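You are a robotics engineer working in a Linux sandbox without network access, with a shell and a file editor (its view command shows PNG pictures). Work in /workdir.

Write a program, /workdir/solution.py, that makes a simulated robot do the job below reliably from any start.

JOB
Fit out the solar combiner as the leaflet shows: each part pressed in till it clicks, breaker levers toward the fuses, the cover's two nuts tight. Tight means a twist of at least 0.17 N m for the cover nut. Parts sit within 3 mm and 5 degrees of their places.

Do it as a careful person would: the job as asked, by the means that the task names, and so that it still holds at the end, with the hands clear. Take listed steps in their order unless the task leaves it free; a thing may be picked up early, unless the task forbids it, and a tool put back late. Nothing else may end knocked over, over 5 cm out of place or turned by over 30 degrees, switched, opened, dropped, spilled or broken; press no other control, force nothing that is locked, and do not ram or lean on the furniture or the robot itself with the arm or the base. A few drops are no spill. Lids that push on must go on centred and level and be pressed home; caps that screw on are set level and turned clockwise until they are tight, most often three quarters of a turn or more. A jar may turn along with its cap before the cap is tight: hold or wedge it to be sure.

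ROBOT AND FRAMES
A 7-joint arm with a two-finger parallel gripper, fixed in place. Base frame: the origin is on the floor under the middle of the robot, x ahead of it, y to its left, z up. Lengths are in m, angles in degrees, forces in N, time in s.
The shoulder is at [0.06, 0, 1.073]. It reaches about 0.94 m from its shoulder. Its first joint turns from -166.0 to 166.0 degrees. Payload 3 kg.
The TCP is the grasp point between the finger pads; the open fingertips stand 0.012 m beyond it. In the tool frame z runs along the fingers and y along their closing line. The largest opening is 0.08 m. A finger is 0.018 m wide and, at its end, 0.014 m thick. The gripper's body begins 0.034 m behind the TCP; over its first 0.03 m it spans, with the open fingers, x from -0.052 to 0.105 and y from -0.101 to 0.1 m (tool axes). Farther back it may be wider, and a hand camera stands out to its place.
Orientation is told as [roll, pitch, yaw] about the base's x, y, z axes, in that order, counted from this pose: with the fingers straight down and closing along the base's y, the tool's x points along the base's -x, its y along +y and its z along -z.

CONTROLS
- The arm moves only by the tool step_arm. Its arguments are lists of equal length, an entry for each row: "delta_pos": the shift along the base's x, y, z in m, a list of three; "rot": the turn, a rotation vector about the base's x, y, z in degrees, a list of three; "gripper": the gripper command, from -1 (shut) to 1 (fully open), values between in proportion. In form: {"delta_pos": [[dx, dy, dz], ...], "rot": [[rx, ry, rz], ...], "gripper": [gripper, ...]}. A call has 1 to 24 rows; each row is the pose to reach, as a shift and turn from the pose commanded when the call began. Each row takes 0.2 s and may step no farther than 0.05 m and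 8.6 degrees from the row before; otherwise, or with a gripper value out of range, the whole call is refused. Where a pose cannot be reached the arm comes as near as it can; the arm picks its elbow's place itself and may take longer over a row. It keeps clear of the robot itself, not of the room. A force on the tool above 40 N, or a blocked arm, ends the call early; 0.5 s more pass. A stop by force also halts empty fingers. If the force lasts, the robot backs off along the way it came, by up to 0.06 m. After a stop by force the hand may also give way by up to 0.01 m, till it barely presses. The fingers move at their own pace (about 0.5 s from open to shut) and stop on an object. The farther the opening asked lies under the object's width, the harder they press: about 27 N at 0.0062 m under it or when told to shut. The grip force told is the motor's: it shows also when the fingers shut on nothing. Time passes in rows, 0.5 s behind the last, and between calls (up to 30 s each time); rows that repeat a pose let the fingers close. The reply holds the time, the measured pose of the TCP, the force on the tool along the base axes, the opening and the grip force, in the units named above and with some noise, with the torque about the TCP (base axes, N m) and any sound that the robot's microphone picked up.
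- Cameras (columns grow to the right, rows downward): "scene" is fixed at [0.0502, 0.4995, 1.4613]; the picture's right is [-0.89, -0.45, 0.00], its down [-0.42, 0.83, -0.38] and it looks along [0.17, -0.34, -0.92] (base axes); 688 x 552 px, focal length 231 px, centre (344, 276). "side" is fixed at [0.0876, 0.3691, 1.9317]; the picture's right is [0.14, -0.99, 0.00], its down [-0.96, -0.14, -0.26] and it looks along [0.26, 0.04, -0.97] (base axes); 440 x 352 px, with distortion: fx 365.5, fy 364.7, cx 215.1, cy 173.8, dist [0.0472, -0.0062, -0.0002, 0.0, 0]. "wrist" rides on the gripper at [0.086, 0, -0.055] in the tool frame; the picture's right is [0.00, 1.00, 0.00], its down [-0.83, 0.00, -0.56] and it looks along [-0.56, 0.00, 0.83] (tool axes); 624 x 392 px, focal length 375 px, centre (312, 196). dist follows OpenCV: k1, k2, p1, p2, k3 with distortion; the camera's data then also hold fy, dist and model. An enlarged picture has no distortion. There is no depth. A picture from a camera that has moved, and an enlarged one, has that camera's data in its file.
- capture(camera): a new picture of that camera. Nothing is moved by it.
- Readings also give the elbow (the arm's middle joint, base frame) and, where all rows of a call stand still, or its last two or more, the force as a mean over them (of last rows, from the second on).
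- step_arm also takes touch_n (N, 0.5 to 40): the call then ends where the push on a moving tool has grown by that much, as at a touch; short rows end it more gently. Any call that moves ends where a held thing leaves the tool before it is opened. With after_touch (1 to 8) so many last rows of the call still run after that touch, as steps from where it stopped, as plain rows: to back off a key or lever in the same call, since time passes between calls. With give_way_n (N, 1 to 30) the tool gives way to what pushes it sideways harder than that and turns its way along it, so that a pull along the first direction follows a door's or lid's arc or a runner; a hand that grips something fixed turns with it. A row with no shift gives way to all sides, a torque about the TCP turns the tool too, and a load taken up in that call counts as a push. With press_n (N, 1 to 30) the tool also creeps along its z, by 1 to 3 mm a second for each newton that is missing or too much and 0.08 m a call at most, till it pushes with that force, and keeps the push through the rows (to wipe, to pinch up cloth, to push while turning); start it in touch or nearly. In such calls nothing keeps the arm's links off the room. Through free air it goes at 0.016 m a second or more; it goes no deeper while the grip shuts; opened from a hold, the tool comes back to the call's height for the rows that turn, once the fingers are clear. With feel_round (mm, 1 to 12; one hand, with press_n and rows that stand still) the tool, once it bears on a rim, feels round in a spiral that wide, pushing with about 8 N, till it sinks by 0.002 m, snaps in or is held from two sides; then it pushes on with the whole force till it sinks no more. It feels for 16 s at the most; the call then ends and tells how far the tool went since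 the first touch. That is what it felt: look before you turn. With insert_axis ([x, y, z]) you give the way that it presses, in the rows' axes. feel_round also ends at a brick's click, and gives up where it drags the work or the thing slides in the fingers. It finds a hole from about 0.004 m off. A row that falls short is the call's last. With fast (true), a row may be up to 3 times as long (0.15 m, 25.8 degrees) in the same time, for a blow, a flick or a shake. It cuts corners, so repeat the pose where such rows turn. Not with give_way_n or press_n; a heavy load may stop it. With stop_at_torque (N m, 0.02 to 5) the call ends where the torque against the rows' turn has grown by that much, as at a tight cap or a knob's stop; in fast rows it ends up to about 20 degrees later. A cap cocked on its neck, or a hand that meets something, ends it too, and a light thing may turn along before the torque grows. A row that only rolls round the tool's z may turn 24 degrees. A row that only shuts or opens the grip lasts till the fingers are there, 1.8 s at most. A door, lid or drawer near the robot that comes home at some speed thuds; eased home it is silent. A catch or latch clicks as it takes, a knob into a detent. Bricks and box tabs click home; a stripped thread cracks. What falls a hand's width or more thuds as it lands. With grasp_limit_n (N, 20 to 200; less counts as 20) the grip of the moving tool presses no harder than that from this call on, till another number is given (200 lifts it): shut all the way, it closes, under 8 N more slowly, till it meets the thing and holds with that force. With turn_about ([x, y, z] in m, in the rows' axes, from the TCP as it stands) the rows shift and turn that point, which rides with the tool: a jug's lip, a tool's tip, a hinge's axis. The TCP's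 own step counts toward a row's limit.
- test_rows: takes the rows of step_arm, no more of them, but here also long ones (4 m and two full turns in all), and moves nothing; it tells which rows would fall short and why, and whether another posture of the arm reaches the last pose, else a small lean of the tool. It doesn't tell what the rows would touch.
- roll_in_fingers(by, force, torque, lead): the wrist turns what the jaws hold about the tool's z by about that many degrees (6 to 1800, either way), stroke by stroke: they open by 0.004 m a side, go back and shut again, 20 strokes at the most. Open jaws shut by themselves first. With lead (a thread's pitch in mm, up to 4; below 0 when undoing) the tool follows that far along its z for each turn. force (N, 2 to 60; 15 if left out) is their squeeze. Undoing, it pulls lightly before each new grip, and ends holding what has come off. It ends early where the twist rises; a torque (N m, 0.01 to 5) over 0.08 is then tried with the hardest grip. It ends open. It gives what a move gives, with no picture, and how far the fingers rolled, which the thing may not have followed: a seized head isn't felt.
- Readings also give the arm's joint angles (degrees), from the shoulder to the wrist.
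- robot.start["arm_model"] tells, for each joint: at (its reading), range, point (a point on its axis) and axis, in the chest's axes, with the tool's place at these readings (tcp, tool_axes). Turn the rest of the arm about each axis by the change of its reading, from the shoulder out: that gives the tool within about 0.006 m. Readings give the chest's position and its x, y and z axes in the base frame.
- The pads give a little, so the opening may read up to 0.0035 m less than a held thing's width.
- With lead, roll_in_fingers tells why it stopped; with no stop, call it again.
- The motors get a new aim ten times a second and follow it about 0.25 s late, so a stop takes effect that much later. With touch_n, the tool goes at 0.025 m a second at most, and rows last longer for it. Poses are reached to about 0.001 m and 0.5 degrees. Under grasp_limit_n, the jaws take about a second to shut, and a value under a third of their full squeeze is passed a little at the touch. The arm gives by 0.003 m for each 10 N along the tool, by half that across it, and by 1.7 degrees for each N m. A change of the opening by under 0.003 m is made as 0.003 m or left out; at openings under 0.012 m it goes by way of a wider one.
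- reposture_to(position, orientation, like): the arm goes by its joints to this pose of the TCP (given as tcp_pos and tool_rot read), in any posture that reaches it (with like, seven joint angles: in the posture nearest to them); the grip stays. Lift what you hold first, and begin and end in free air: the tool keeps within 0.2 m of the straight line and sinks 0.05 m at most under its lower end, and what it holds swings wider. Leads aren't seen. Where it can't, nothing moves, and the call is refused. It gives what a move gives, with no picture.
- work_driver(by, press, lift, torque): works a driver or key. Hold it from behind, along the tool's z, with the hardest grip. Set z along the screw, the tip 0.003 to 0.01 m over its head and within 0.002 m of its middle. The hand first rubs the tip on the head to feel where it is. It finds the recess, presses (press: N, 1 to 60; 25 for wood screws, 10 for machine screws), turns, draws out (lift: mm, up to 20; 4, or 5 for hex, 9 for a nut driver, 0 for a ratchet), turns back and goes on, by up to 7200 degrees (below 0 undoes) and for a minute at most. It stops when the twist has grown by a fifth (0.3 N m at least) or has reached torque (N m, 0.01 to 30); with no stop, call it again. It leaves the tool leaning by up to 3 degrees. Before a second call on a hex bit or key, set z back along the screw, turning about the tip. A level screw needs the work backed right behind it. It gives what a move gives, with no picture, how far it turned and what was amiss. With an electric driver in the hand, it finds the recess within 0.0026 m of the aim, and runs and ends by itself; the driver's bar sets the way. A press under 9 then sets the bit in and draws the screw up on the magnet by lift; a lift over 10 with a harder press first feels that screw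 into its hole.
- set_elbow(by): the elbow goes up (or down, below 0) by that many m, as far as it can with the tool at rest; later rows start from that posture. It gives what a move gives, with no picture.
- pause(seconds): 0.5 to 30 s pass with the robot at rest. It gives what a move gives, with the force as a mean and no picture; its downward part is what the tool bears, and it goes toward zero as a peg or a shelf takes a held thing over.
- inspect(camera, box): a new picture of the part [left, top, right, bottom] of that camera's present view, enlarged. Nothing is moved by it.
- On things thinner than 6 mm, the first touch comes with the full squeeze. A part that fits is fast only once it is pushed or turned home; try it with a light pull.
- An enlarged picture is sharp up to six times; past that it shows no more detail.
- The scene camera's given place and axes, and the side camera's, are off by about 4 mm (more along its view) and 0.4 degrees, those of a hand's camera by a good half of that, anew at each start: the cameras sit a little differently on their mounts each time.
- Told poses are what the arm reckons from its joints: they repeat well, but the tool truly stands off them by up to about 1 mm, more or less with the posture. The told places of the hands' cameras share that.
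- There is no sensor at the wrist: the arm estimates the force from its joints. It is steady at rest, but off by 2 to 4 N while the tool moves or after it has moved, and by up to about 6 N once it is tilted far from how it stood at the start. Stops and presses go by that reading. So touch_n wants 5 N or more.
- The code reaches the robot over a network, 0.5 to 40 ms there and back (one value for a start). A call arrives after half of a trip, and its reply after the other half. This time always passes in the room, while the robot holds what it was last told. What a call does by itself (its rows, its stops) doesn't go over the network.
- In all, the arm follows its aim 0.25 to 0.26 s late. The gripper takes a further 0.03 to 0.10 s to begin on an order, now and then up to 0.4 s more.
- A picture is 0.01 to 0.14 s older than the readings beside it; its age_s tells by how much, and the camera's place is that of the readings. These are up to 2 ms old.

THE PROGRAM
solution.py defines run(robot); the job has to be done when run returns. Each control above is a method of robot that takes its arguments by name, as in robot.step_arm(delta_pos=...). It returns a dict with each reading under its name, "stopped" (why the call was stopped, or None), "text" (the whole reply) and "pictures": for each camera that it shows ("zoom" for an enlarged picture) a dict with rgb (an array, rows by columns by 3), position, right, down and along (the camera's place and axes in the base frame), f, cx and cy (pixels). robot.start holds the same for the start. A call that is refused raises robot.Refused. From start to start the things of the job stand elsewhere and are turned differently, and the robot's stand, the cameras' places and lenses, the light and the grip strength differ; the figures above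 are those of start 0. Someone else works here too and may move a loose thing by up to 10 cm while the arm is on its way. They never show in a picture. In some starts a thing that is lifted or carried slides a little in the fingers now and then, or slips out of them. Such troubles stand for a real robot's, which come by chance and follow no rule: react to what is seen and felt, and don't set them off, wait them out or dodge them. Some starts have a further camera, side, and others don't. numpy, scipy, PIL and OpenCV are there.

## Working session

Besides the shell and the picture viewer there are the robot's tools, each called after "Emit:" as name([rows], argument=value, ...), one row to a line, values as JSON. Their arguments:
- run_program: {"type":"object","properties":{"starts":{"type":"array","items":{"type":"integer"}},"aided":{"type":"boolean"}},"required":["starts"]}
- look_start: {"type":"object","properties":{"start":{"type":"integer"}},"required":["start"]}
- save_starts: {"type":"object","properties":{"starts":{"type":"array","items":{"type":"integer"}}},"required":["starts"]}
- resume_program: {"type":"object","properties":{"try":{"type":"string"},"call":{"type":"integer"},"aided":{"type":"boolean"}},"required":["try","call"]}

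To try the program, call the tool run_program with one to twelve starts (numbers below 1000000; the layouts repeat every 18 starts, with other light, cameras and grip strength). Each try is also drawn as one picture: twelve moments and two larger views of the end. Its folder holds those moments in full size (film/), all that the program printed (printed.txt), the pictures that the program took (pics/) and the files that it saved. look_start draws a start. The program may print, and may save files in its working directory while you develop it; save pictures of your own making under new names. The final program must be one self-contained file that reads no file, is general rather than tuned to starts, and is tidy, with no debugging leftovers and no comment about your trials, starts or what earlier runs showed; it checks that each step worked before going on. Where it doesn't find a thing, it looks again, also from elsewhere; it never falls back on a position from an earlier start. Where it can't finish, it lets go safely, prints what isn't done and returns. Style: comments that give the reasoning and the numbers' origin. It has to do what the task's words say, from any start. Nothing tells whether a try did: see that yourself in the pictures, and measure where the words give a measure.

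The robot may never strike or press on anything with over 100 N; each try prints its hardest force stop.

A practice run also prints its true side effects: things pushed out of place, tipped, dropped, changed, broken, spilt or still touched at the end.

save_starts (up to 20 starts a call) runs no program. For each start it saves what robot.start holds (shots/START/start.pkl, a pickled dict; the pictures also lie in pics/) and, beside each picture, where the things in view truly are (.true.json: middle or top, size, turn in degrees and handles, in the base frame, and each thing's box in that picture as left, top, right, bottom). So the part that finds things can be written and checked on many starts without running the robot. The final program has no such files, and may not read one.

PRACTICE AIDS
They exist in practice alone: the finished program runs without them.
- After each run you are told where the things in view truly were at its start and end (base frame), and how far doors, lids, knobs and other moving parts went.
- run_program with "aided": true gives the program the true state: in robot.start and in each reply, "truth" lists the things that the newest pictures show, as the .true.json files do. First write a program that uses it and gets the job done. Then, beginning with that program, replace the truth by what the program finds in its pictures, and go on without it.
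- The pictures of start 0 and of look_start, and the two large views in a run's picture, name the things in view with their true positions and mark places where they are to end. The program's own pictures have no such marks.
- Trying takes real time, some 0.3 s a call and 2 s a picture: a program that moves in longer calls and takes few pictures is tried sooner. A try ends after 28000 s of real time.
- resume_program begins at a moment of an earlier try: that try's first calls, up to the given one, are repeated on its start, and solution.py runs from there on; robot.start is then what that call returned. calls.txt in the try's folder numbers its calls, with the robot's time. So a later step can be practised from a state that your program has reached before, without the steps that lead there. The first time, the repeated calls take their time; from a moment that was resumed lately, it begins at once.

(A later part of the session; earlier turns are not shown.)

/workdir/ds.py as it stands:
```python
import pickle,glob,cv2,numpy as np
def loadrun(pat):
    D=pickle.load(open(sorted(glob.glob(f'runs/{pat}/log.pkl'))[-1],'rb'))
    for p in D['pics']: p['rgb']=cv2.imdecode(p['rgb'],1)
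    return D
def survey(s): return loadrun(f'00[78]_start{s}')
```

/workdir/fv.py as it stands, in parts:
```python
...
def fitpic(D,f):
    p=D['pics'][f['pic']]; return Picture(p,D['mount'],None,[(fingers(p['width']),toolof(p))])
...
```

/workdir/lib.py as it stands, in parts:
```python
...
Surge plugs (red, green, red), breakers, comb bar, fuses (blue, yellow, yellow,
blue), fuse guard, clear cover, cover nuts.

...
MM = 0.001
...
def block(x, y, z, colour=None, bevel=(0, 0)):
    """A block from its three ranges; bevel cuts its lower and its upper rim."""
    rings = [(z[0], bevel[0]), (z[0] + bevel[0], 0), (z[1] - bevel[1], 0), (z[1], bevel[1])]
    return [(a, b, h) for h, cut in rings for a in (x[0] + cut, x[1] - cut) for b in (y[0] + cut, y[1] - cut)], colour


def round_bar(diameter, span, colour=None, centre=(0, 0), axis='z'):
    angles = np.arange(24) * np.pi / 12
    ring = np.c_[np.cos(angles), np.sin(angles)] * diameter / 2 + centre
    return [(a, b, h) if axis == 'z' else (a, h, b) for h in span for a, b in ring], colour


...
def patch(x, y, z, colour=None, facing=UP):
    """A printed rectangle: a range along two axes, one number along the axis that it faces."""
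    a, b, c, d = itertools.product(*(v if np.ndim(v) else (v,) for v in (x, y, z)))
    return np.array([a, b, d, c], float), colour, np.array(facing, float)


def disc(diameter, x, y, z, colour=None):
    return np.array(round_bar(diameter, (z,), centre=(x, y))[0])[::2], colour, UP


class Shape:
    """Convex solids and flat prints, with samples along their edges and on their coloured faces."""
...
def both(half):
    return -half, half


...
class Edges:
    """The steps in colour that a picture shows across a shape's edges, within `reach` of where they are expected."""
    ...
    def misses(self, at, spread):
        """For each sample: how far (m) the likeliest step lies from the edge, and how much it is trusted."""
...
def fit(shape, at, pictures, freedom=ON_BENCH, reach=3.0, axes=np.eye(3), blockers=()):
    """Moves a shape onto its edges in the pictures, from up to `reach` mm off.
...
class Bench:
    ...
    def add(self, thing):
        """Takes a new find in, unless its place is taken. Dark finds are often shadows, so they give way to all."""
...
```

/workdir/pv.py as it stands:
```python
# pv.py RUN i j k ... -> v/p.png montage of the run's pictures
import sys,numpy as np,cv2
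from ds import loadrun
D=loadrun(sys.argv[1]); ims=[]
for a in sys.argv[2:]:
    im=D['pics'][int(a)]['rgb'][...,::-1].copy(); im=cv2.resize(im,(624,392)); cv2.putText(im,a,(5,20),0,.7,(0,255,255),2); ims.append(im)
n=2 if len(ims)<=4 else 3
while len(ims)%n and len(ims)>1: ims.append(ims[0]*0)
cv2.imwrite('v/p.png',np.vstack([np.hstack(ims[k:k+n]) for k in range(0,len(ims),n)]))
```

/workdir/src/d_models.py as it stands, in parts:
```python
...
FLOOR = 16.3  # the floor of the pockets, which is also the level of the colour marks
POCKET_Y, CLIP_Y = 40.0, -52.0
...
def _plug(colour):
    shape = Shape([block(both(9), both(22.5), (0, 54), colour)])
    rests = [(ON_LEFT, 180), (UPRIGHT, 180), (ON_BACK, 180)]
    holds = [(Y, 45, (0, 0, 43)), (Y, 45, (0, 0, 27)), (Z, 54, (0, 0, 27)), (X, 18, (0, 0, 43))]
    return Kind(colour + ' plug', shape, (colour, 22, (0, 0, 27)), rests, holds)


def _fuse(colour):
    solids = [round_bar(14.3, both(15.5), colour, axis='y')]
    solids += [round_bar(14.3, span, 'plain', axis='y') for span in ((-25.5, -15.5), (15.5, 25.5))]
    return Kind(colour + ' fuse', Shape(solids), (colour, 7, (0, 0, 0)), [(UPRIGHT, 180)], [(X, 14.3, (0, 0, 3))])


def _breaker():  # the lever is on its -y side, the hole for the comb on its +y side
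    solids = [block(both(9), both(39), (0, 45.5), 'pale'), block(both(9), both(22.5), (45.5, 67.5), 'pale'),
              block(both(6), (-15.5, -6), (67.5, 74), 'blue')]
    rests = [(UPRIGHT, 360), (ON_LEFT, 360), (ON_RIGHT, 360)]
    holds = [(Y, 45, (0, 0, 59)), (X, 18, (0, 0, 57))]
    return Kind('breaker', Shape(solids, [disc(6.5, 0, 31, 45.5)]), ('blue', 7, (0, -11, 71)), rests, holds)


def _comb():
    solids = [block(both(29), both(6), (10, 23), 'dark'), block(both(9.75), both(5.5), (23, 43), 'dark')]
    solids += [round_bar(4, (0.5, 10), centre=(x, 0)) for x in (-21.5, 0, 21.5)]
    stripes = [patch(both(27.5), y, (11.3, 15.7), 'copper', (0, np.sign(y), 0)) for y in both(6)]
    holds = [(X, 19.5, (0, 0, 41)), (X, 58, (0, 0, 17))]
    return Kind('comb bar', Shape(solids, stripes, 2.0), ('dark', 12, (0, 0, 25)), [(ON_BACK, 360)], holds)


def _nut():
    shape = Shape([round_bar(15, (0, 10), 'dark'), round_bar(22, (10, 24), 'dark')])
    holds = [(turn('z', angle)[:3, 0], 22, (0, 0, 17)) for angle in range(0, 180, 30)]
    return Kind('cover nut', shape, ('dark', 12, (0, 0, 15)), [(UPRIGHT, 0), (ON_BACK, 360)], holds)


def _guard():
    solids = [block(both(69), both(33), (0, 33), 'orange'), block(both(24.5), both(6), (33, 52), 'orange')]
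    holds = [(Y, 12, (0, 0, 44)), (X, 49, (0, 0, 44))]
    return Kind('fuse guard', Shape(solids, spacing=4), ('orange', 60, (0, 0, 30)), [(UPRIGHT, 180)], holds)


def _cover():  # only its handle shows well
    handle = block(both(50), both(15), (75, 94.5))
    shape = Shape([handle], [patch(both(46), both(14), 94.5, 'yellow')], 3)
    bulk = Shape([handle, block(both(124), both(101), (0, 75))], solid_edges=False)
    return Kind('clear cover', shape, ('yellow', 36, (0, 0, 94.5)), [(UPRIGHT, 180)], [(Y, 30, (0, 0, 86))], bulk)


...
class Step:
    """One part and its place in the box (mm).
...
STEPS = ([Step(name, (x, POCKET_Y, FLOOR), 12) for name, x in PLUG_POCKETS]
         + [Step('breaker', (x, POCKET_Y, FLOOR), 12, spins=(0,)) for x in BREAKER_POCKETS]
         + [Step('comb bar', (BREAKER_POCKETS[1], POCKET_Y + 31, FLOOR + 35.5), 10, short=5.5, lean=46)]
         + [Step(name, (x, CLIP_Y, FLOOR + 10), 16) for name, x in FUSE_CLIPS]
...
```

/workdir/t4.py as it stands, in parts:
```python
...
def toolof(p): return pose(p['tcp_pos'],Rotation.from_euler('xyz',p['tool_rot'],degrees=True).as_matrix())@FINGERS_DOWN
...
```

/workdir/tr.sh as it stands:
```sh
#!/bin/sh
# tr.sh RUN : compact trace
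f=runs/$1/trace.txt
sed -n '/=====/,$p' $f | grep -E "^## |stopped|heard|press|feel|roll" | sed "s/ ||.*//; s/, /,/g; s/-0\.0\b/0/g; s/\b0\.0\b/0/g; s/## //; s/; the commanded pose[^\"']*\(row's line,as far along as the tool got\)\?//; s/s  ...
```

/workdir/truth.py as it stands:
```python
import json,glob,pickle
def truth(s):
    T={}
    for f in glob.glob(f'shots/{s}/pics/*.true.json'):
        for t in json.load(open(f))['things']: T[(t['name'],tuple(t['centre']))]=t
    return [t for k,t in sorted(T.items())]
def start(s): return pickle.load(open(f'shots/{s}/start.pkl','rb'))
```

View /workdir/v/p.png

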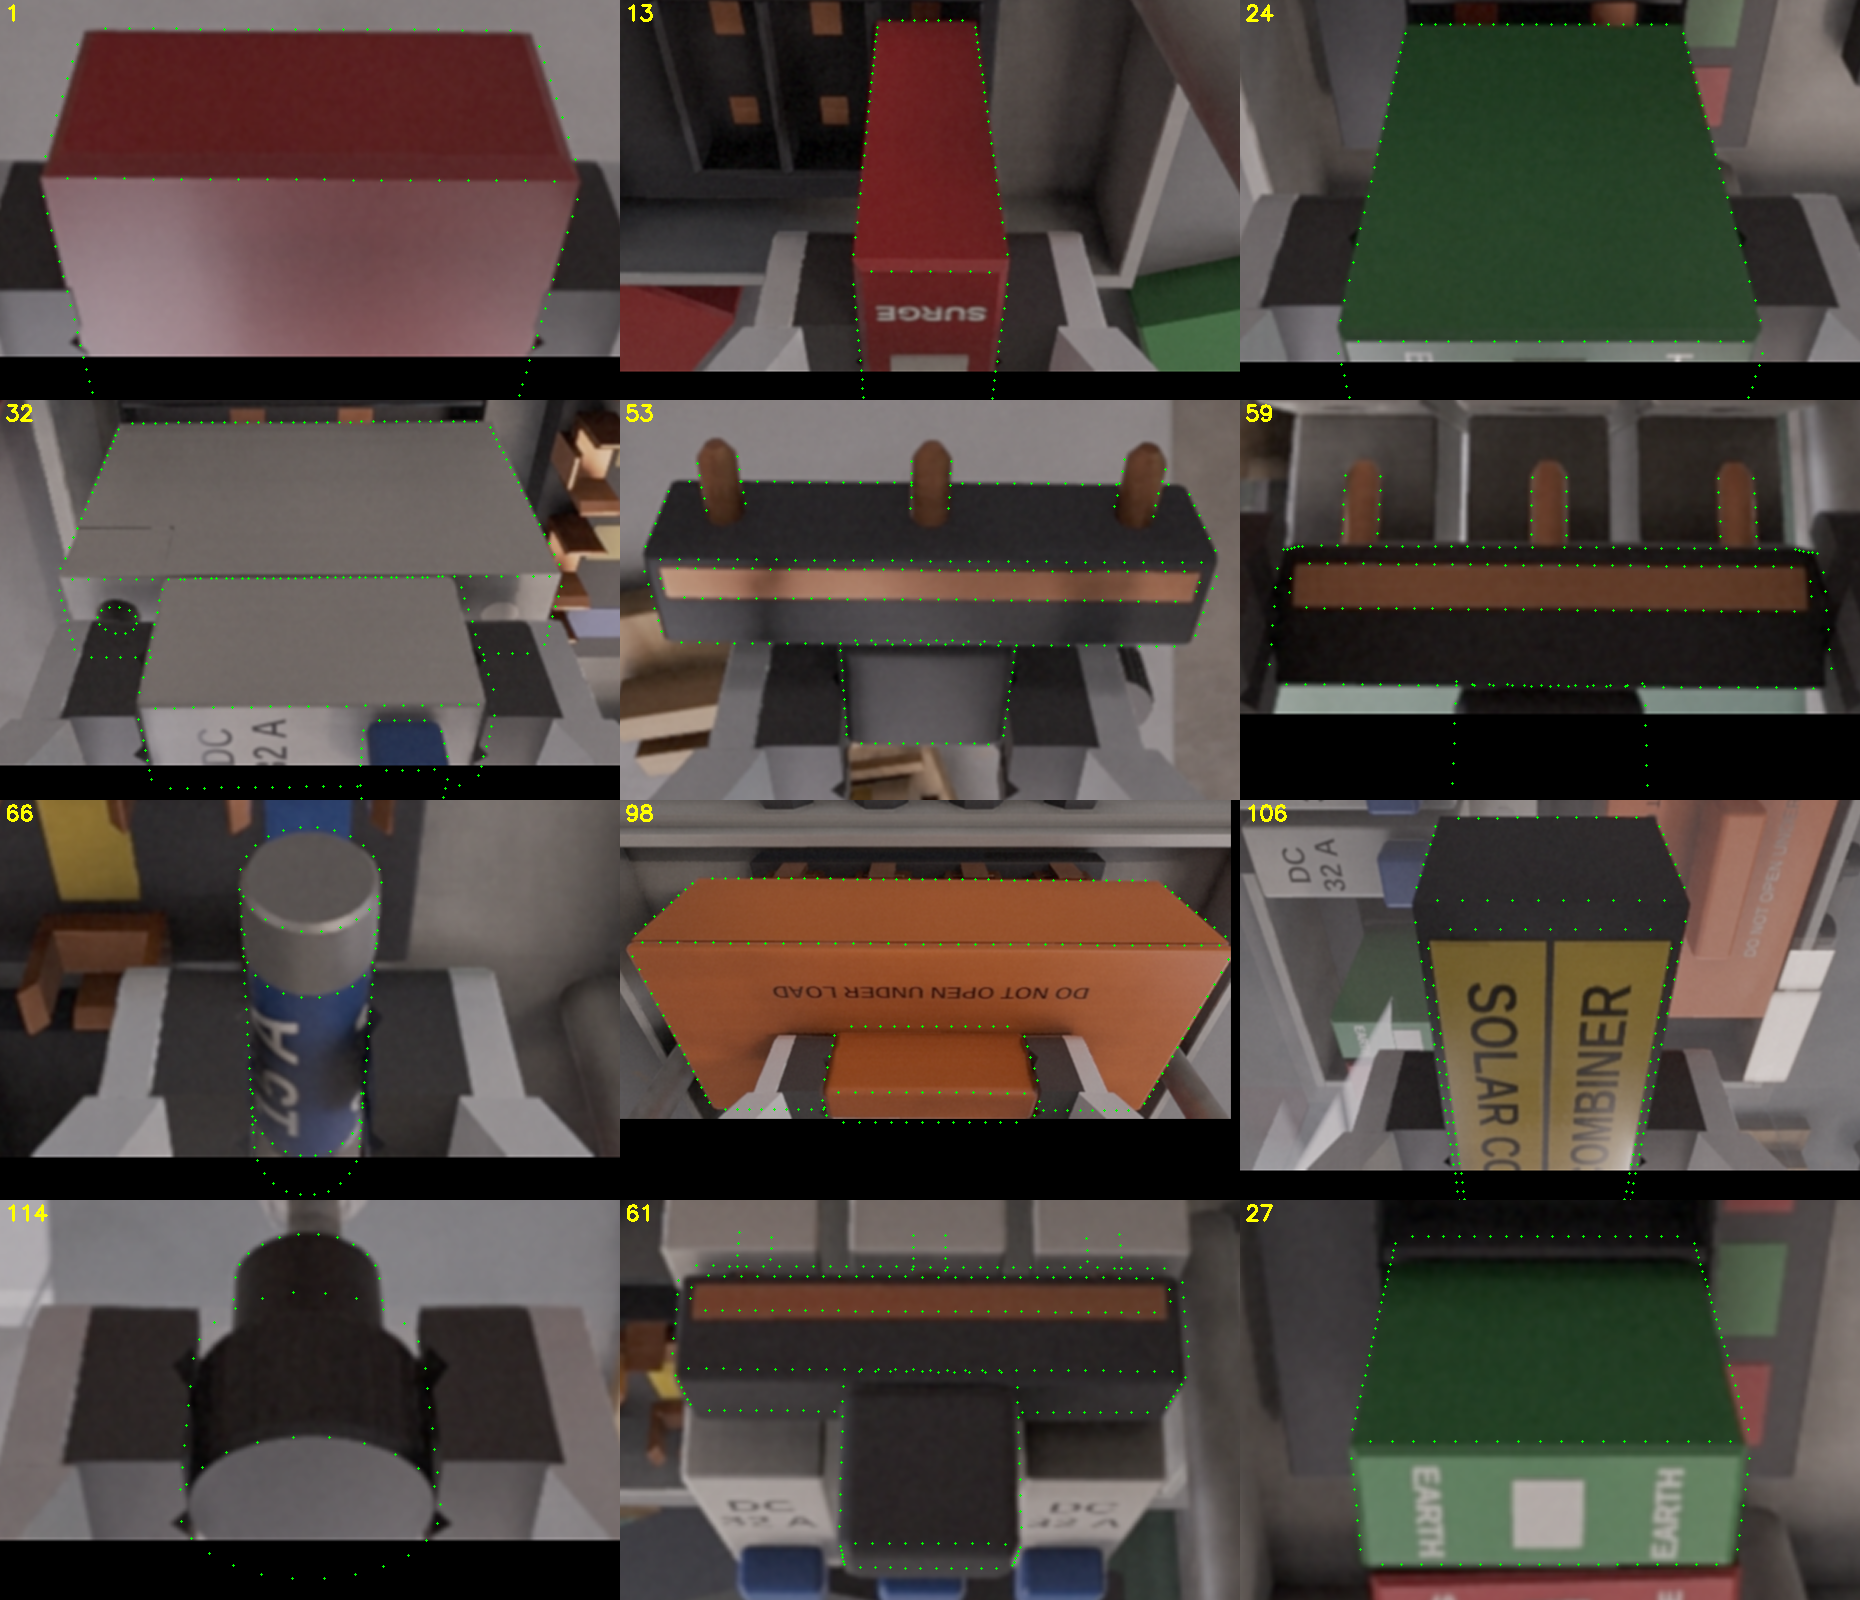

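```bash
cd /workdir && python3 -c "
from truth import *
seen=set()
for t in truth(2)+truth(3):
    if t['name'] not in seen: seen.add(t['name']); print({k:v for k,v in t.items() if k not in('box','centre','yaw')})
"; cat > tune2.py <<'EOF'
# tune model dimensions on logged fits: free pose per picture, Gauss-Newton on the dimensions via coordinate search
import sys
from fv import *
RUNS=sys.argv[2:]
def plug(P,c='red'): return Shape([block(both(9),both(22.5),(0,54),c,(P[0],P[1]))])
def breaker(P): return Shape([block(both(9),both(P[0]),(0,P[1]),'pale',(P[2],P[3])),block(both(9),both(22.5),(P[1],P[4]),'pale',(0,P[5])),block(both(P[6]),(P[7],P[8]),(P[4],P[9]),'blue',(0,P[10]))],[disc(6.5,0,P[11],P[1])])
def comb(P): return Shape([block(both(P[0]),both(6),(10,P[1]),'dark',(P[2],P[2])),block(both(P[3]),both(P[4]),(P[1],P[5]),'dark',(0,P[6]))]+[round_bar(P[7],(0.5,10),centre=(x,0)) for x in(-21.5,0,21.5)],[patch(both(P[8]),y,(P[9],P[10]),'copper',(0,np.sign(y),0)) for y in both(6)],2.)
def guard(P): return Shape([block(both(P[0]),both(P[1]),(0,P[2]),'orange'),block(both(P[3]),both(P[4]),(P[2],P[5]),'orange',(0,P[6]))],spacing=4)
def cover(P): return Shape([block(both(P[0]),both(15),(P[1],P[2]),None,(0,P[5]))],[patch(both(P[3]),both(P[4]),P[2],'yellow')],3)
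def nut(P): return Shape([round_bar(P[0],(0,P[1]),'dark'),round_bar(P[2],(P[1],P[3]),'dark')])
def fuse(P): return Shape([round_bar(P[0],both(P[1]),'blue',axis='y')]+[round_bar(P[2],s,'plain',axis='y') for s in((-P[3],-P[1]),(P[1],P[3]))])
M={'plug':(plug,[1.2,1.2]),'breaker':(breaker,[39,45.5,1.0,0.2,67.5,0.2,6,-15.5,-6,74,.6,31]),'comb':(comb,[29,23,.3,9.75,5.5,43,.5,4,27.5,11.3,15.7]),'guard':(guard,[69,33,33,24.5,6,52,.5]),
 'cover':(cover,[50,75,94.5,45,14,.3]),'nut':(nut,[15,10,22,24]),'fuse':(fuse,[14.3,15.5,14.3,25.5])}
name=sys.argv[1]; make,P=M[name]; P=np.array(P,float)
ok={'cover':'clear cover','fuse':'e fuse','guard':'guard','nut':'nut'}.get(name,name)
data=[]
for r in RUNS:
    D=loadrun(r); F=[f for f in D['fits'] if f['kind'] and (ok in f['kind'] or name=='fuse' and 'w fuse' in f['kind']) and f['what'] in('grip','hover')]
    for k,f in enumerate(F):
        if f['what']=='hover' or F[k-1]['what']=='hover' or k%3==0:
            p=fitpic(D,f); T=toolof(D['pics'][f['pic']]); data.append((p,f['after'],T[:3,:3],f['what']))
data=data[::max(1,len(data)//16)]
def score(P,refit=False):
    sh=make(P); q=[]
    for k,(p,at,ax,what) in enumerate(data):
        a,v=fit(sh,at,[p],(.6,.6,.6,1,3,1),0.7,ax); e=Edges(p,sh,a,MM); q.append(e.misses(a,.22*MM)[1].mean() if len(e) else 0)
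    return np.mean(q)
best=score(P); print(name,len(data),round(best,3))
for step in (.8,.4,.2):
    for k in range(len(P)):
        for sg in(1,-1):
            while True:
                Q=P.copy(); Q[k]+=sg*step
                if Q[k]<0<=P[k]: break
                v=score(Q)
                if v>best+.0015: P,best=Q,v
                else: break
print(name,P.round(2).tolist(),round(best,3))
EOF
export OMP_NUM_THREADS=1; (for k in plug breaker guard; do python3 tune2.py $k 010_start0 010_start2; done > o1.txt 2>&1 & for k in comb cover nut fuse; do python3 tune2.py $k 010_start0 010_start2; done > o2.txt 2>&1; wait; cat o1.txt o2.txt)
```

```text
{'name': 'blue string fuse', 'size': [0.014, 0.051, 0.014], 'tilt': 9, 'foot_top_z': [0.747, 0.763]}
{'name': 'circuit breaker', 'size': [0.018, 0.078, 0.074], 'tilt': 0, 'foot_top_z': [0.74, 0.814]}
{'name': 'clear cover', 'size': [0.248, 0.202, 0.095], 'tilt': 0, 'foot_top_z': [0.74, 0.834]}
{'name': 'comb bar', 'size': [0.058, 0.012, 0.043], 'tilt': 90, 'foot_top_z': [0.74, 0.752]}
{'name': 'cover nut', 'size': [0.022, 0.022, 0.024], 'tilt': 0, 'foot_top_z': [0.74, 0.764]}
{'name': 'fuse board', 'size': [0.22, 0.064, 0.019], 'tilt': 0, 'foot_top_z': [0.74, 0.759]}
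{'name': 'fuse guard', 'size': [0.138, 0.066, 0.052], 'tilt': 0, 'foot_top_z': [0.74, 0.792]}
{'name': 'green surge plug', 'size': [0.018, 0.045, 0.054], 'tilt': 90, 'foot_top_z': [0.74, 0.758]}
{'name': 'red surge plug', 'size': [0.018, 0.045, 0.054], 'tilt': 90, 'foot_top_z': [0.74, 0.758]}
{'name': 'yellow string fuse', 'size': [0.014, 0.051, 0.014], 'tilt': 9, 'foot_top_z': [0.747, 0.763]}
plug 17 0.626
plug [1.4, 0.2] 0.737
breaker 18 0.571
breaker [39.0, 44.5, 1.8, 0.0, 67.1, 0.0, 5.8, -16.3, -7.2, 74.0, 0.6, 31.0] 0.673
guard 6 0.567
guard [68.8, 33.0, 33.4, 24.5, 5.0, 51.6, 0.1] 0.673
comb 10 0.563
comb [28.8, 23.4, 0.1, 9.75, 5.9, 43.0, 0.1, 4.0, 27.5, 11.5, 15.9] 0.682
cover 8 0.524
cover [49.8, 74.2, 95.9, 45.0, 14.8, 0.1] 0.682
nut 8 0.598
nut [14.6, 8.8, 21.6, 23.2] 0.664
fuse 24 0.589
fuse [13.7, 16.1, 13.9, 25.3] 0.664
```

```bash
cd /workdir && python3 - <<'EOF'
s=open('/workdir/src/d_models.py').read()
s=s.replace("(0, 54), colour)])","(0, 54), colour, (1.4, 1.0))])")
s=s.replace("round_bar(14.3, both(15.5), colour","round_bar(14, both(16), colour").replace("round_bar(14.3, span, 'plain', axis='y') for span in ((-25.5, -15.5), (15.5, 25.5))","round_bar(14.1, span, 'plain', axis='y') for span in ((-25.4, -16), (16, 25.4))")
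s=s.replace("""block(both(9), both(39), (0, 45.5), 'pale'), block(both(9), both(22.5), (45.5, 67.5), 'pale'),
              block(both(6), (-15.5, -6), (67.5, 74), 'blue')]""","""block(both(9), both(39), (0, 44.5), 'pale', (1.8, 0)), block(both(9), both(22.5), (44.5, 67), 'pale'),
              block(both(5.8), (-16.3, -7.2), (67, 74), 'blue', (0, 0.6))]""").replace("disc(6.5, 0, 31, 45.5)","disc(6.5, 0, 31, 44.5)")
s=s.replace("block(both(29), both(6), (10, 23), 'dark'), block(both(9.75), both(5.5), (23, 43), 'dark')","block(both(28.8), both(6), (10, 23.3), 'dark'), block(both(9.75), both(5.9), (23.3, 43), 'dark')").replace("(11.3, 15.7)","(11.5, 15.9)")
s=s.replace("round_bar(15, (0, 10), 'dark'), round_bar(22, (10, 24), 'dark')","round_bar(14.7, (0, 9.3), 'dark'), round_bar(21.8, (9.3, 23.8), 'dark')")
s=s.replace("block(both(69), both(33), (0, 33), 'orange'), block(both(24.5), both(6), (33, 52), 'orange')","block(both(68.8), both(33), (0, 33.4), 'orange'), block(both(24.5), both(5), (33.4, 51.8), 'orange')").replace("holds = [(Y, 12, (0, 0, 44))","holds = [(Y, 10, (0, 0, 44))")
s=s.replace("block(both(50), both(15), (75, 94.5))","block(both(49.8), both(15), (74, 94.5))").replace("patch(both(46), both(14), 94.5","patch(both(45), both(14.5), 94.5")
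s=s.replace("FLOOR + 35.5), 10, short=5.5","FLOOR + 34.2), 10, short=5.5").replace("Step('breaker', (x, POCKET_Y, FLOOR)","Step('breaker', (x, POCKET_Y, FLOOR - 0.3)")
open('/workdir/src/d_models.py','w').write(s)
EOF
./tr.sh 010_start0 | grep -E "^(grip|===|move)" | sed 's/ z 0.*//' | head -120
```

```text
===== 0 red plug 34
move -19 70 0.045 False
grip 0.56 change [0.1,-0.1,-0.4][-0.9,0.5,0.1] T [-1.3,-0.1,-0.3]
grip 0.81 change [1.3,0.1,-0.5][0.2,-1.9,0.5] T [-0.2,0.1,-1.0]
move -1 0 0.018000000000000002 True
grip 0.9 change [0,-0.6,0.8][0.3,0,0] T [1.6,-1.7,0.3]
grip 0.85 change [-0.1,0.5,0.1][0.3,0.3,0] T [0.1,-1.6,0.8]
grip 0.83 change [-0.2,0.1,0.3][-0.1,-0.2,0.3] T [-0.3,-1.4,0.7]
grip 0.73 change [0.4,0.1,-0.1][-0.8,-0.3,-0.4] T [-0.6,-1.3,0.5]
===== 1 green plug 65
move 0 0 0.045 False
move -20 70 0.045 False
grip 0.78 change [0.4,-0.1,-0.8][-0.3,0.3,-0.1] T [0.2,-1.2,-0.8]
grip 0.78 change [0.8,0,0.1][-0.1,-2.0,0.4] T [-0.5,-0.6,-0.3]
move 0 0 0.045 True
grip 0.88 change [-0.7,0.3,0.8][0,0.3,-0.4] T [-1.5,-1.4,-0.3]
grip 0.87 change [0.5,-0.2,-0.1][-0.1,-0.3,-0.1] T [0.6,-0.4,0.4]
grip 0.87 change [-0.1,0.1,0][0.1,0.3,0.1] T [0.3,-0.8,0.3]
grip 0.67 change [-3.8,0,1.6][0.4,5.4,-0.5] T [1.3,-1.3,-1.6]
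===== 2 red plug 124
move -18 70 0.045 False
grip 0.88 change [0.6,-0.1,-0.8][-0.4,0.2,0.3] T [0.9,-2.8,0.5]
grip 0.88 change [0.5,0,0.1][0.5,-1.4,-0.1] T [1.1,-1.1,1.0]
move -1 0 0.045 True
grip 0.84 change [-1.3,0,0.2][0,2.5,0.2] T [0.5,-1.6,0.1]
move -19 70 0.045 False
grip 0.92 change [0.6,0.1,-0.5][0.2,-0.5,0] T [1.1,-1.9,-0.2]
grip 0.85 change [-0.4,0.2,0.4][0.1,0.1,0.3] T [-0.7,-0.9,0.5]
move 0 0 0.045 True
===== 3 breaker 174
move 0 0 0.045 True
grip 0.57 change [-0.8,-0.3,0][0,1.7,0.2] T [0.2,-0.4,0.8]
grip 0.76 change [0.7,-0.4,-0.1][-0.3,-0.3,0.4] T [0.2,0.2,0.4]
grip 0.75 change [-0.2,0.2,0.2][0,0.2,-0.1] T [-0.2,-0.3,0.3]
grip 0.57 change [-3.5,0.3,0.7][0.5,4.2,0] T [0.4,-0.3,-0.4]
===== 4 breaker 187
move 0 0 0.045 True
grip 0.68 change [-1.0,0.6,0][0.9,1.9,-0.3] T [0,0.1,1.0]
grip 0.76 change [0.5,-0.3,0.1][0,-0.4,-0.1] T [-0.1,-0.3,0.3]
grip 0.75 change [-0.4,-0.3,0.1][-0.1,0.9,-0.1] T [-0.3,-0.1,0.8]
grip 0.63 change [-3.2,0.2,0.8][0.4,3.8,-0.4] T [0.4,-0.1,-0.2]
===== 5 breaker 202
move 0 0 0.045 True
grip 0.84 change [0.5,0.5,0][0.8,-1.5,0.4] T [-1.0,-0.8,0.6]
grip 0.74 change [-0.2,-0.1,0.1][0.3,0.3,-0.3] T [-0.5,0.2,0.9]
grip 0.59 change [0.9,0.1,0.2][0,-1.3,0.3] T [-0.6,0.2,0.3]
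grip 0.53 change [-1.8,0.4,-0.7][0.5,1.5,-0.1] T [0,-0.3,1.0]
===== 6 comb bar 215
move 0 0 0.0195 False
grip 0.96 change [0,1.3,0][3.5,0,0] T [-0.2,0,0.8]
grip 0.55 change [0,-0.6,0][-1.6,0,-0.1] T [-0.1,-1.1,0.5]
move 50 -40 0.058 True
grip 0.86 change [-0.1,-0.3,-0.6][-0.7,0,0.1] T [-0.8,-0.7,-1.1]
grip 0.88 change [-0.1,0.2,0.7][0.4,0.1,0] T [-0.8,-0.5,0.1]
grip 0.89 change [-0.1,0.5,0.2][1.1,0,0.1] T [0.1,-0.6,-0.6]
===== 7 blue fuse 240
move -1 0 0.0143 True
grip 0.73 change [-0.2,0.3,0][0.1,-0.1,0.5] T [-0.1,-0.4,-0.1]
grip 0.8 change [0.2,-0.1,-0.3][0.8,0,0.1] T [-0.7,0.2,1.0]
grip 0.77 change [-0.3,0.1,0.1][-0.1,0,-0.3] T [-1.1,0.2,0.4]
grip 0.78 change [0,0.1,0.1][0.3,0,0.2] T [-0.7,-0.4,0.3]
===== 8 yellow fuse 254
move 0 0 0.0143 True
grip 0.7 change [-0.2,0,-0.1][-1.0,0.1,0.2] T [-0.7,-0.1,-0.2]
grip 0.72 change [0.1,0,-0.6][2.0,0.1,-0.1] T [-0.4,-0.5,-0.8]
grip 0.72 change [0.1,-0.2,-0.2][0,0,-0.1] T [-0.1,0.3,-0.7]
grip 0.75 change [0,0.1,-0.1][-0.8,0,0.3] T [0.2,-0.1,0]
===== 9 yellow fuse 267
move 1 0 0.0143 True
grip 0.69 change [0,0,-0.2][-1.1,0,-0.1] T [-0.4,-0.1,0]
grip 0.77 change [0,-0.2,0][0.1,0,0.2] T [-0.5,0.2,-0.3]
grip 0.75 change [-0.1,-0.3,0][1.4,0,0] T [-0.3,-0.4,0.3]
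grip 0.72 change [0,-0.1,0.1][0.1,0.1,0.3] T [0,-0.4,0.1]
===== 10 blue fuse 278
move 0 0 0.0143 True
grip 0.72 change [-0.1,0.2,-0.6][0.1,0.1,0] T [0.5,-0.3,-0.4]
grip 0.79 change [0,0.2,-0.8][1.0,0.1,-0.1] T [-0.2,0.5,-0.5]
grip 0.81 change [0.1,-0.2,-0.3][0.1,0.1,-0.2] T [-0.4,0.6,0.5]
grip 0.75 change [0.1,-0.1,0.2][-0.1,0.1,0.3] T [-0.2,-0.5,-0.1]
===== 11 fuse guard 291
move 0 0 0.049 True
grip 0.8 change [0,-0.4,0.1][-0.8,-0.1,0.4] T [-0.1,0.7,-0.1]
grip 0.72 change [0.3,-0.6,-0.2][0.1,-0.5,-0.4] T [-0.1,-1.3,-0.2]
grip 0.76 change [-0.1,0.3,0.2][1.6,0.2,0.1] T [-0.6,-0.8,0.2]
grip 0.58 change [0.3,0.5,0.2][0.2,-0.4,-0.8] T [-0.3,-1.0,-0.5]
===== 12 clear cover 309
move 0 0 0.03 True
grip 0.76 change [0,0.1,-0.2][0.1,-0.1,0.1] T [0,-0.2,0.9]
move 0 0 0.03 True
grip 0.74 change [-3.3,0,0.1][0,2.1,-0.1] T [-2.1,-0.4,2.4]
grip 0.74 change [-0.5,0,-0.1][0,0.2,0] T [-1.8,-1.0,2.2]
grip 0.75 change [-0.1,0,-0.1][0,0,-0.1] T [-1.6,-0.5,2.9]
grip 0.72 change [-5.9,0,0.2][0,3.9,0.1] T [-2.5,0.2,2.7]
===== 13 cover nut 337
move 1 0 0.022 True
grip 0.69 change [0,-0.1,0][0.1,0.1,0] T [0.1,-0.3,-0.3]
===== 14 cover nut 355
```

```bash
cd /workdir && sed -n '/===== 1 green/,/===== 2/p' runs/010_start0/trace.txt | sed 's/, /,/g; s/ M\[[^]]*\]//' | cut -c1-215 | head -48
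```

```text
## ===== 1 green plug 65
[60] t117.0  (4,[29.2,70.0,53.1])  z0.9173 F[-0.8,-1.8,-0.2] w0.0278 g0.0  || p[0.4384,0.5787,0.9173] r[-0.1,0.1,56.9] j[54,34,4,92,-2,54,2]
[61] capture pic 21
[62] t119.6  (2,[-0.1,1.0,-0.5])  z0.9168 F[-0.6,-2.2,0.1] w0.0278 g0.0  || p[0.4383,0.5806,0.9168] r[-0.1,0.1,56.8] j[54,35,4,92,-3,54,2]
[63] capture pic 22
[64] t122.1  (2,[0.3,-0.9,0.0])  z0.9166 F[-0.8,-1.4,-0.4] w0.0278 g0.0  || p[0.4389,0.5793,0.9166] r[0.4,-0.2,56.8] j[54,34,4,92,-2,53,1]
[65] capture pic 23
[66] t124.5  (2,[-0.5,0.5,0.3])  z0.9169 F[-0.5,-1.2,-0.5] w0.0278 g0.1  || p[0.4383,0.5801,0.9169] r[-0.1,0.1,56.8] j[54,35,4,92,-3,54,2]
[67] capture pic 24
[68] t127.1  (2,[0.2,-0.2,-0.0])  z0.9169 F[-0.5,-1.2,-0.6] w0.0278 g0.1  || p[0.4384,0.5801,0.9169] r[-0.1,0.1,56.8] j[54,35,4,92,-3,54,2]
[69] capture pic 25
## TROUBLE no green plug is to be seen
[70] t129.5  (1,[0.0,0.0,0.0])  z0.9169 F[-0.2,-1.5,-0.5] w0.0377 g0.1  || p[0.4384,0.58,0.9169] r[-0.1,0.1,57.3] j[54,35,4,92,-3,54,1]
[71] t130.9  (4,[0.0,0.0,80.0])  z0.9968 F[-2.7,-1.8,-1.8] w0.0377 g0.1  || p[0.4386,0.5791,0.9968] r[-0.1,0.1,57.3] j[53,29,4,89,-2,62,1]
[72] t132.4  (5,[-1.6,-1.1,-17.3])  z0.9793 F[-1.9,-1.9,0.1] w0.0795 g0.0  || p[0.4371,0.5791,0.9793] r[0.0,23.7,56.9] j[55,52,4,49,-3,102,1]
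[73] capture pic 26
[74] t135.7  (7,[-16.8,-26.9,-80.1])  z0.9002 F[-0.6,-0.9,-1.0] w0.0795 g0.1  || p[0.4205,0.5514,0.9002] r[-0.1,-12.0,56.9] j[53,26,4,112,-4,29,3]
[75] capture pic 27
[76] inspect pic 28
## top 0.42 [0.54 0.59 0.95]
## chose green plug 0.61 true-est [-0.4,-0.8,0.1] z 0.749 yaw 36.0
## move 0 0 0.045 False
[77] t145.7  (20,[47.3,72.9,-27.7])  z0.872 F[-1.0,-3.0,-1.4] w0.0666 g0.0  || p[0.4673,0.6249,0.872] r[0.1,-1.6,-164.8] j[38,53,28,72,-24,62,-127]
[78] t147.4  (6,[7.6,10.4,-43.6])  z0.8285 F[-0.8,-2.3,-1.1] w0.0666 g0.1  || p[0.4749,0.6345,0.8285] r[0.1,0.1,-143.8] j[38,60,29,68,-30,59,-146]
[79] capture pic 29
## hover (0.66,'[1.0,-0.2,-1.1][-0.4,-1.4,0.2]','true-est [-0.6,-1.9,-0.2] z 0.749 yaw 36.0')
[80] t148.6  (3,[0.9,1.4,-44.8])  z0.7836 F[-1.3,-1.2,-0.3] w0.0666 g0.2  || p[0.4754,0.6365,0.7836] r[0.1,0.1,-143.8] j[39,65,28,65,-31,57,-146]
[81] t150.4  (3,[0.4,-0.6,-29.9]) {'touch_n': 8} z0.7536 F[-2.4,-0.7,0.3] w0.0666 g0.0  || p[0.476,0.6361,0.7536] r[-0.4,0.0,-144.3] j[40,68,27,63,-31,55,-146]
[82] t151.5  (1,[0.0,0.0,0.0])  z0.7536 F[-1.8,-0.8,-0.5] w0.0 g20.4  || p[0.4765,0.6354,0.7536] r[-0.4,0.1,-144.3] j[40,68,27,64,-31,55,-146]
## TROUBLE the fingers missed the green plug
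[83] t152.4  (1,[0.0,0.0,0.0])  z0.7536 F[-1.8,-0.9,-0.5] w0.01 g0.2  || p[0.4765,0.6354,0.7536] r[-0.4,0.1,-144.3] j[40,68,27,64,-31,55,-146]
[84] t153.8  (4,[0.0,0.0,80.0])  z0.834 F[-1.5,-1.1,-1.7] w0.01 g0.1  || p[0.4758,0.6351,0.834] r[-0.4,0.1,-144.3] j[38,60,30,68,-29,60,-146]
[85] t158.3  (20,[-24.3,-37.7,121.5])  z0.9551 F[-1.9,-0.8,-2.3] w0.0799 g0.1  || p[0.4515,0.5983,0.9551] r[-0.1,10.2,77.5] j[52,44,9,69,-10,77,-16]
[86] t159.7  (4,[-3.6,-6.6,18.7])  z0.9738 F[-1.2,-1.9,-1.2] w0.0799 g0.0  || p[0.4487,0.5919,0.9738] r[0.4,12.1,56.9] j[52,43,7,67,-4,82,2]
[87] capture pic 30
[88] t163.0  (5,[-53.6,24.5,-74.0])  z0.9001 F[-2.2,-1.5,-1.6] w0.0799 g0.0  || p[0.3945,0.6158,0.9001] r[-0.2,-12.0,61.5] j[56,33,6,102,-6,34,4]
[89] capture pic 31
[90] inspect pic 32
## top 0.44 [0.52 0.57 0.97]
## chose green plug 0.54 true-est [-0.6,-0.2,-0.0] z 0.749 yaw 146.0
## move -20 70 0.045 False
[91] t167.8  (7,[24.3,69.5,-70.5])  z0.8298 F[-2.4,-4.0,-1.9] w0.067 g0.0  || p[0.419,0.6858,0.8298] r[0.1,-20.0,37.7] j[68,51,-6,84,-9,28,34]
[92] capture pic 33
## hover (0.74,'[0.2,-0.4,0.1][-0.2,-0.1,0.6]','true-est [-0.8,-0.0,-0.1] z 0.749 yaw 146.0')
[93] t169.0  (3,[6.0,4.1,-44.4])  z0.7851 F[-2.4,-2.6,-2.0] w0.067 g0.1  || p[0.4254,0.6893,0.7851] r[0.1,-20.0,37.7] j[67,57,-6,80,-9,26,34]
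[94] t170.7  (3,[3.7,3.7,-29.2]) {'touch_n': 8} z0.7561 F[-2.4,-3.5,-1.7] w0.067 g0.1  || p[0.4288,0.6935,0.7561] r[0.1,-20.0,37.7] j[67,62,-6,76,-9,25,35]
[95] t172.2  (1,[0.0,0.0,0.0])  z0.756 F[-2.5,-3.6,-2.0] w0.0444 g27.0  || p[0.4288,0.6935,0.756] r[0.1,-20.0,37.7] j[67,62,-6,76,-9,25,35]
[96] t173.5  (4,[0.0,0.0,50.0])  z0.806 F[-1.1,-1.2,-2.8] w0.0444 g26.9  || p[0.4287,0.693,0.806] r[0.1,-20.0,37.7] j[67,55,-6,80,-9,28,34]
```

```bash
cd /workdir && python3 pv.py 010_start0 21 27 29 30
```

```text
(no output)
```

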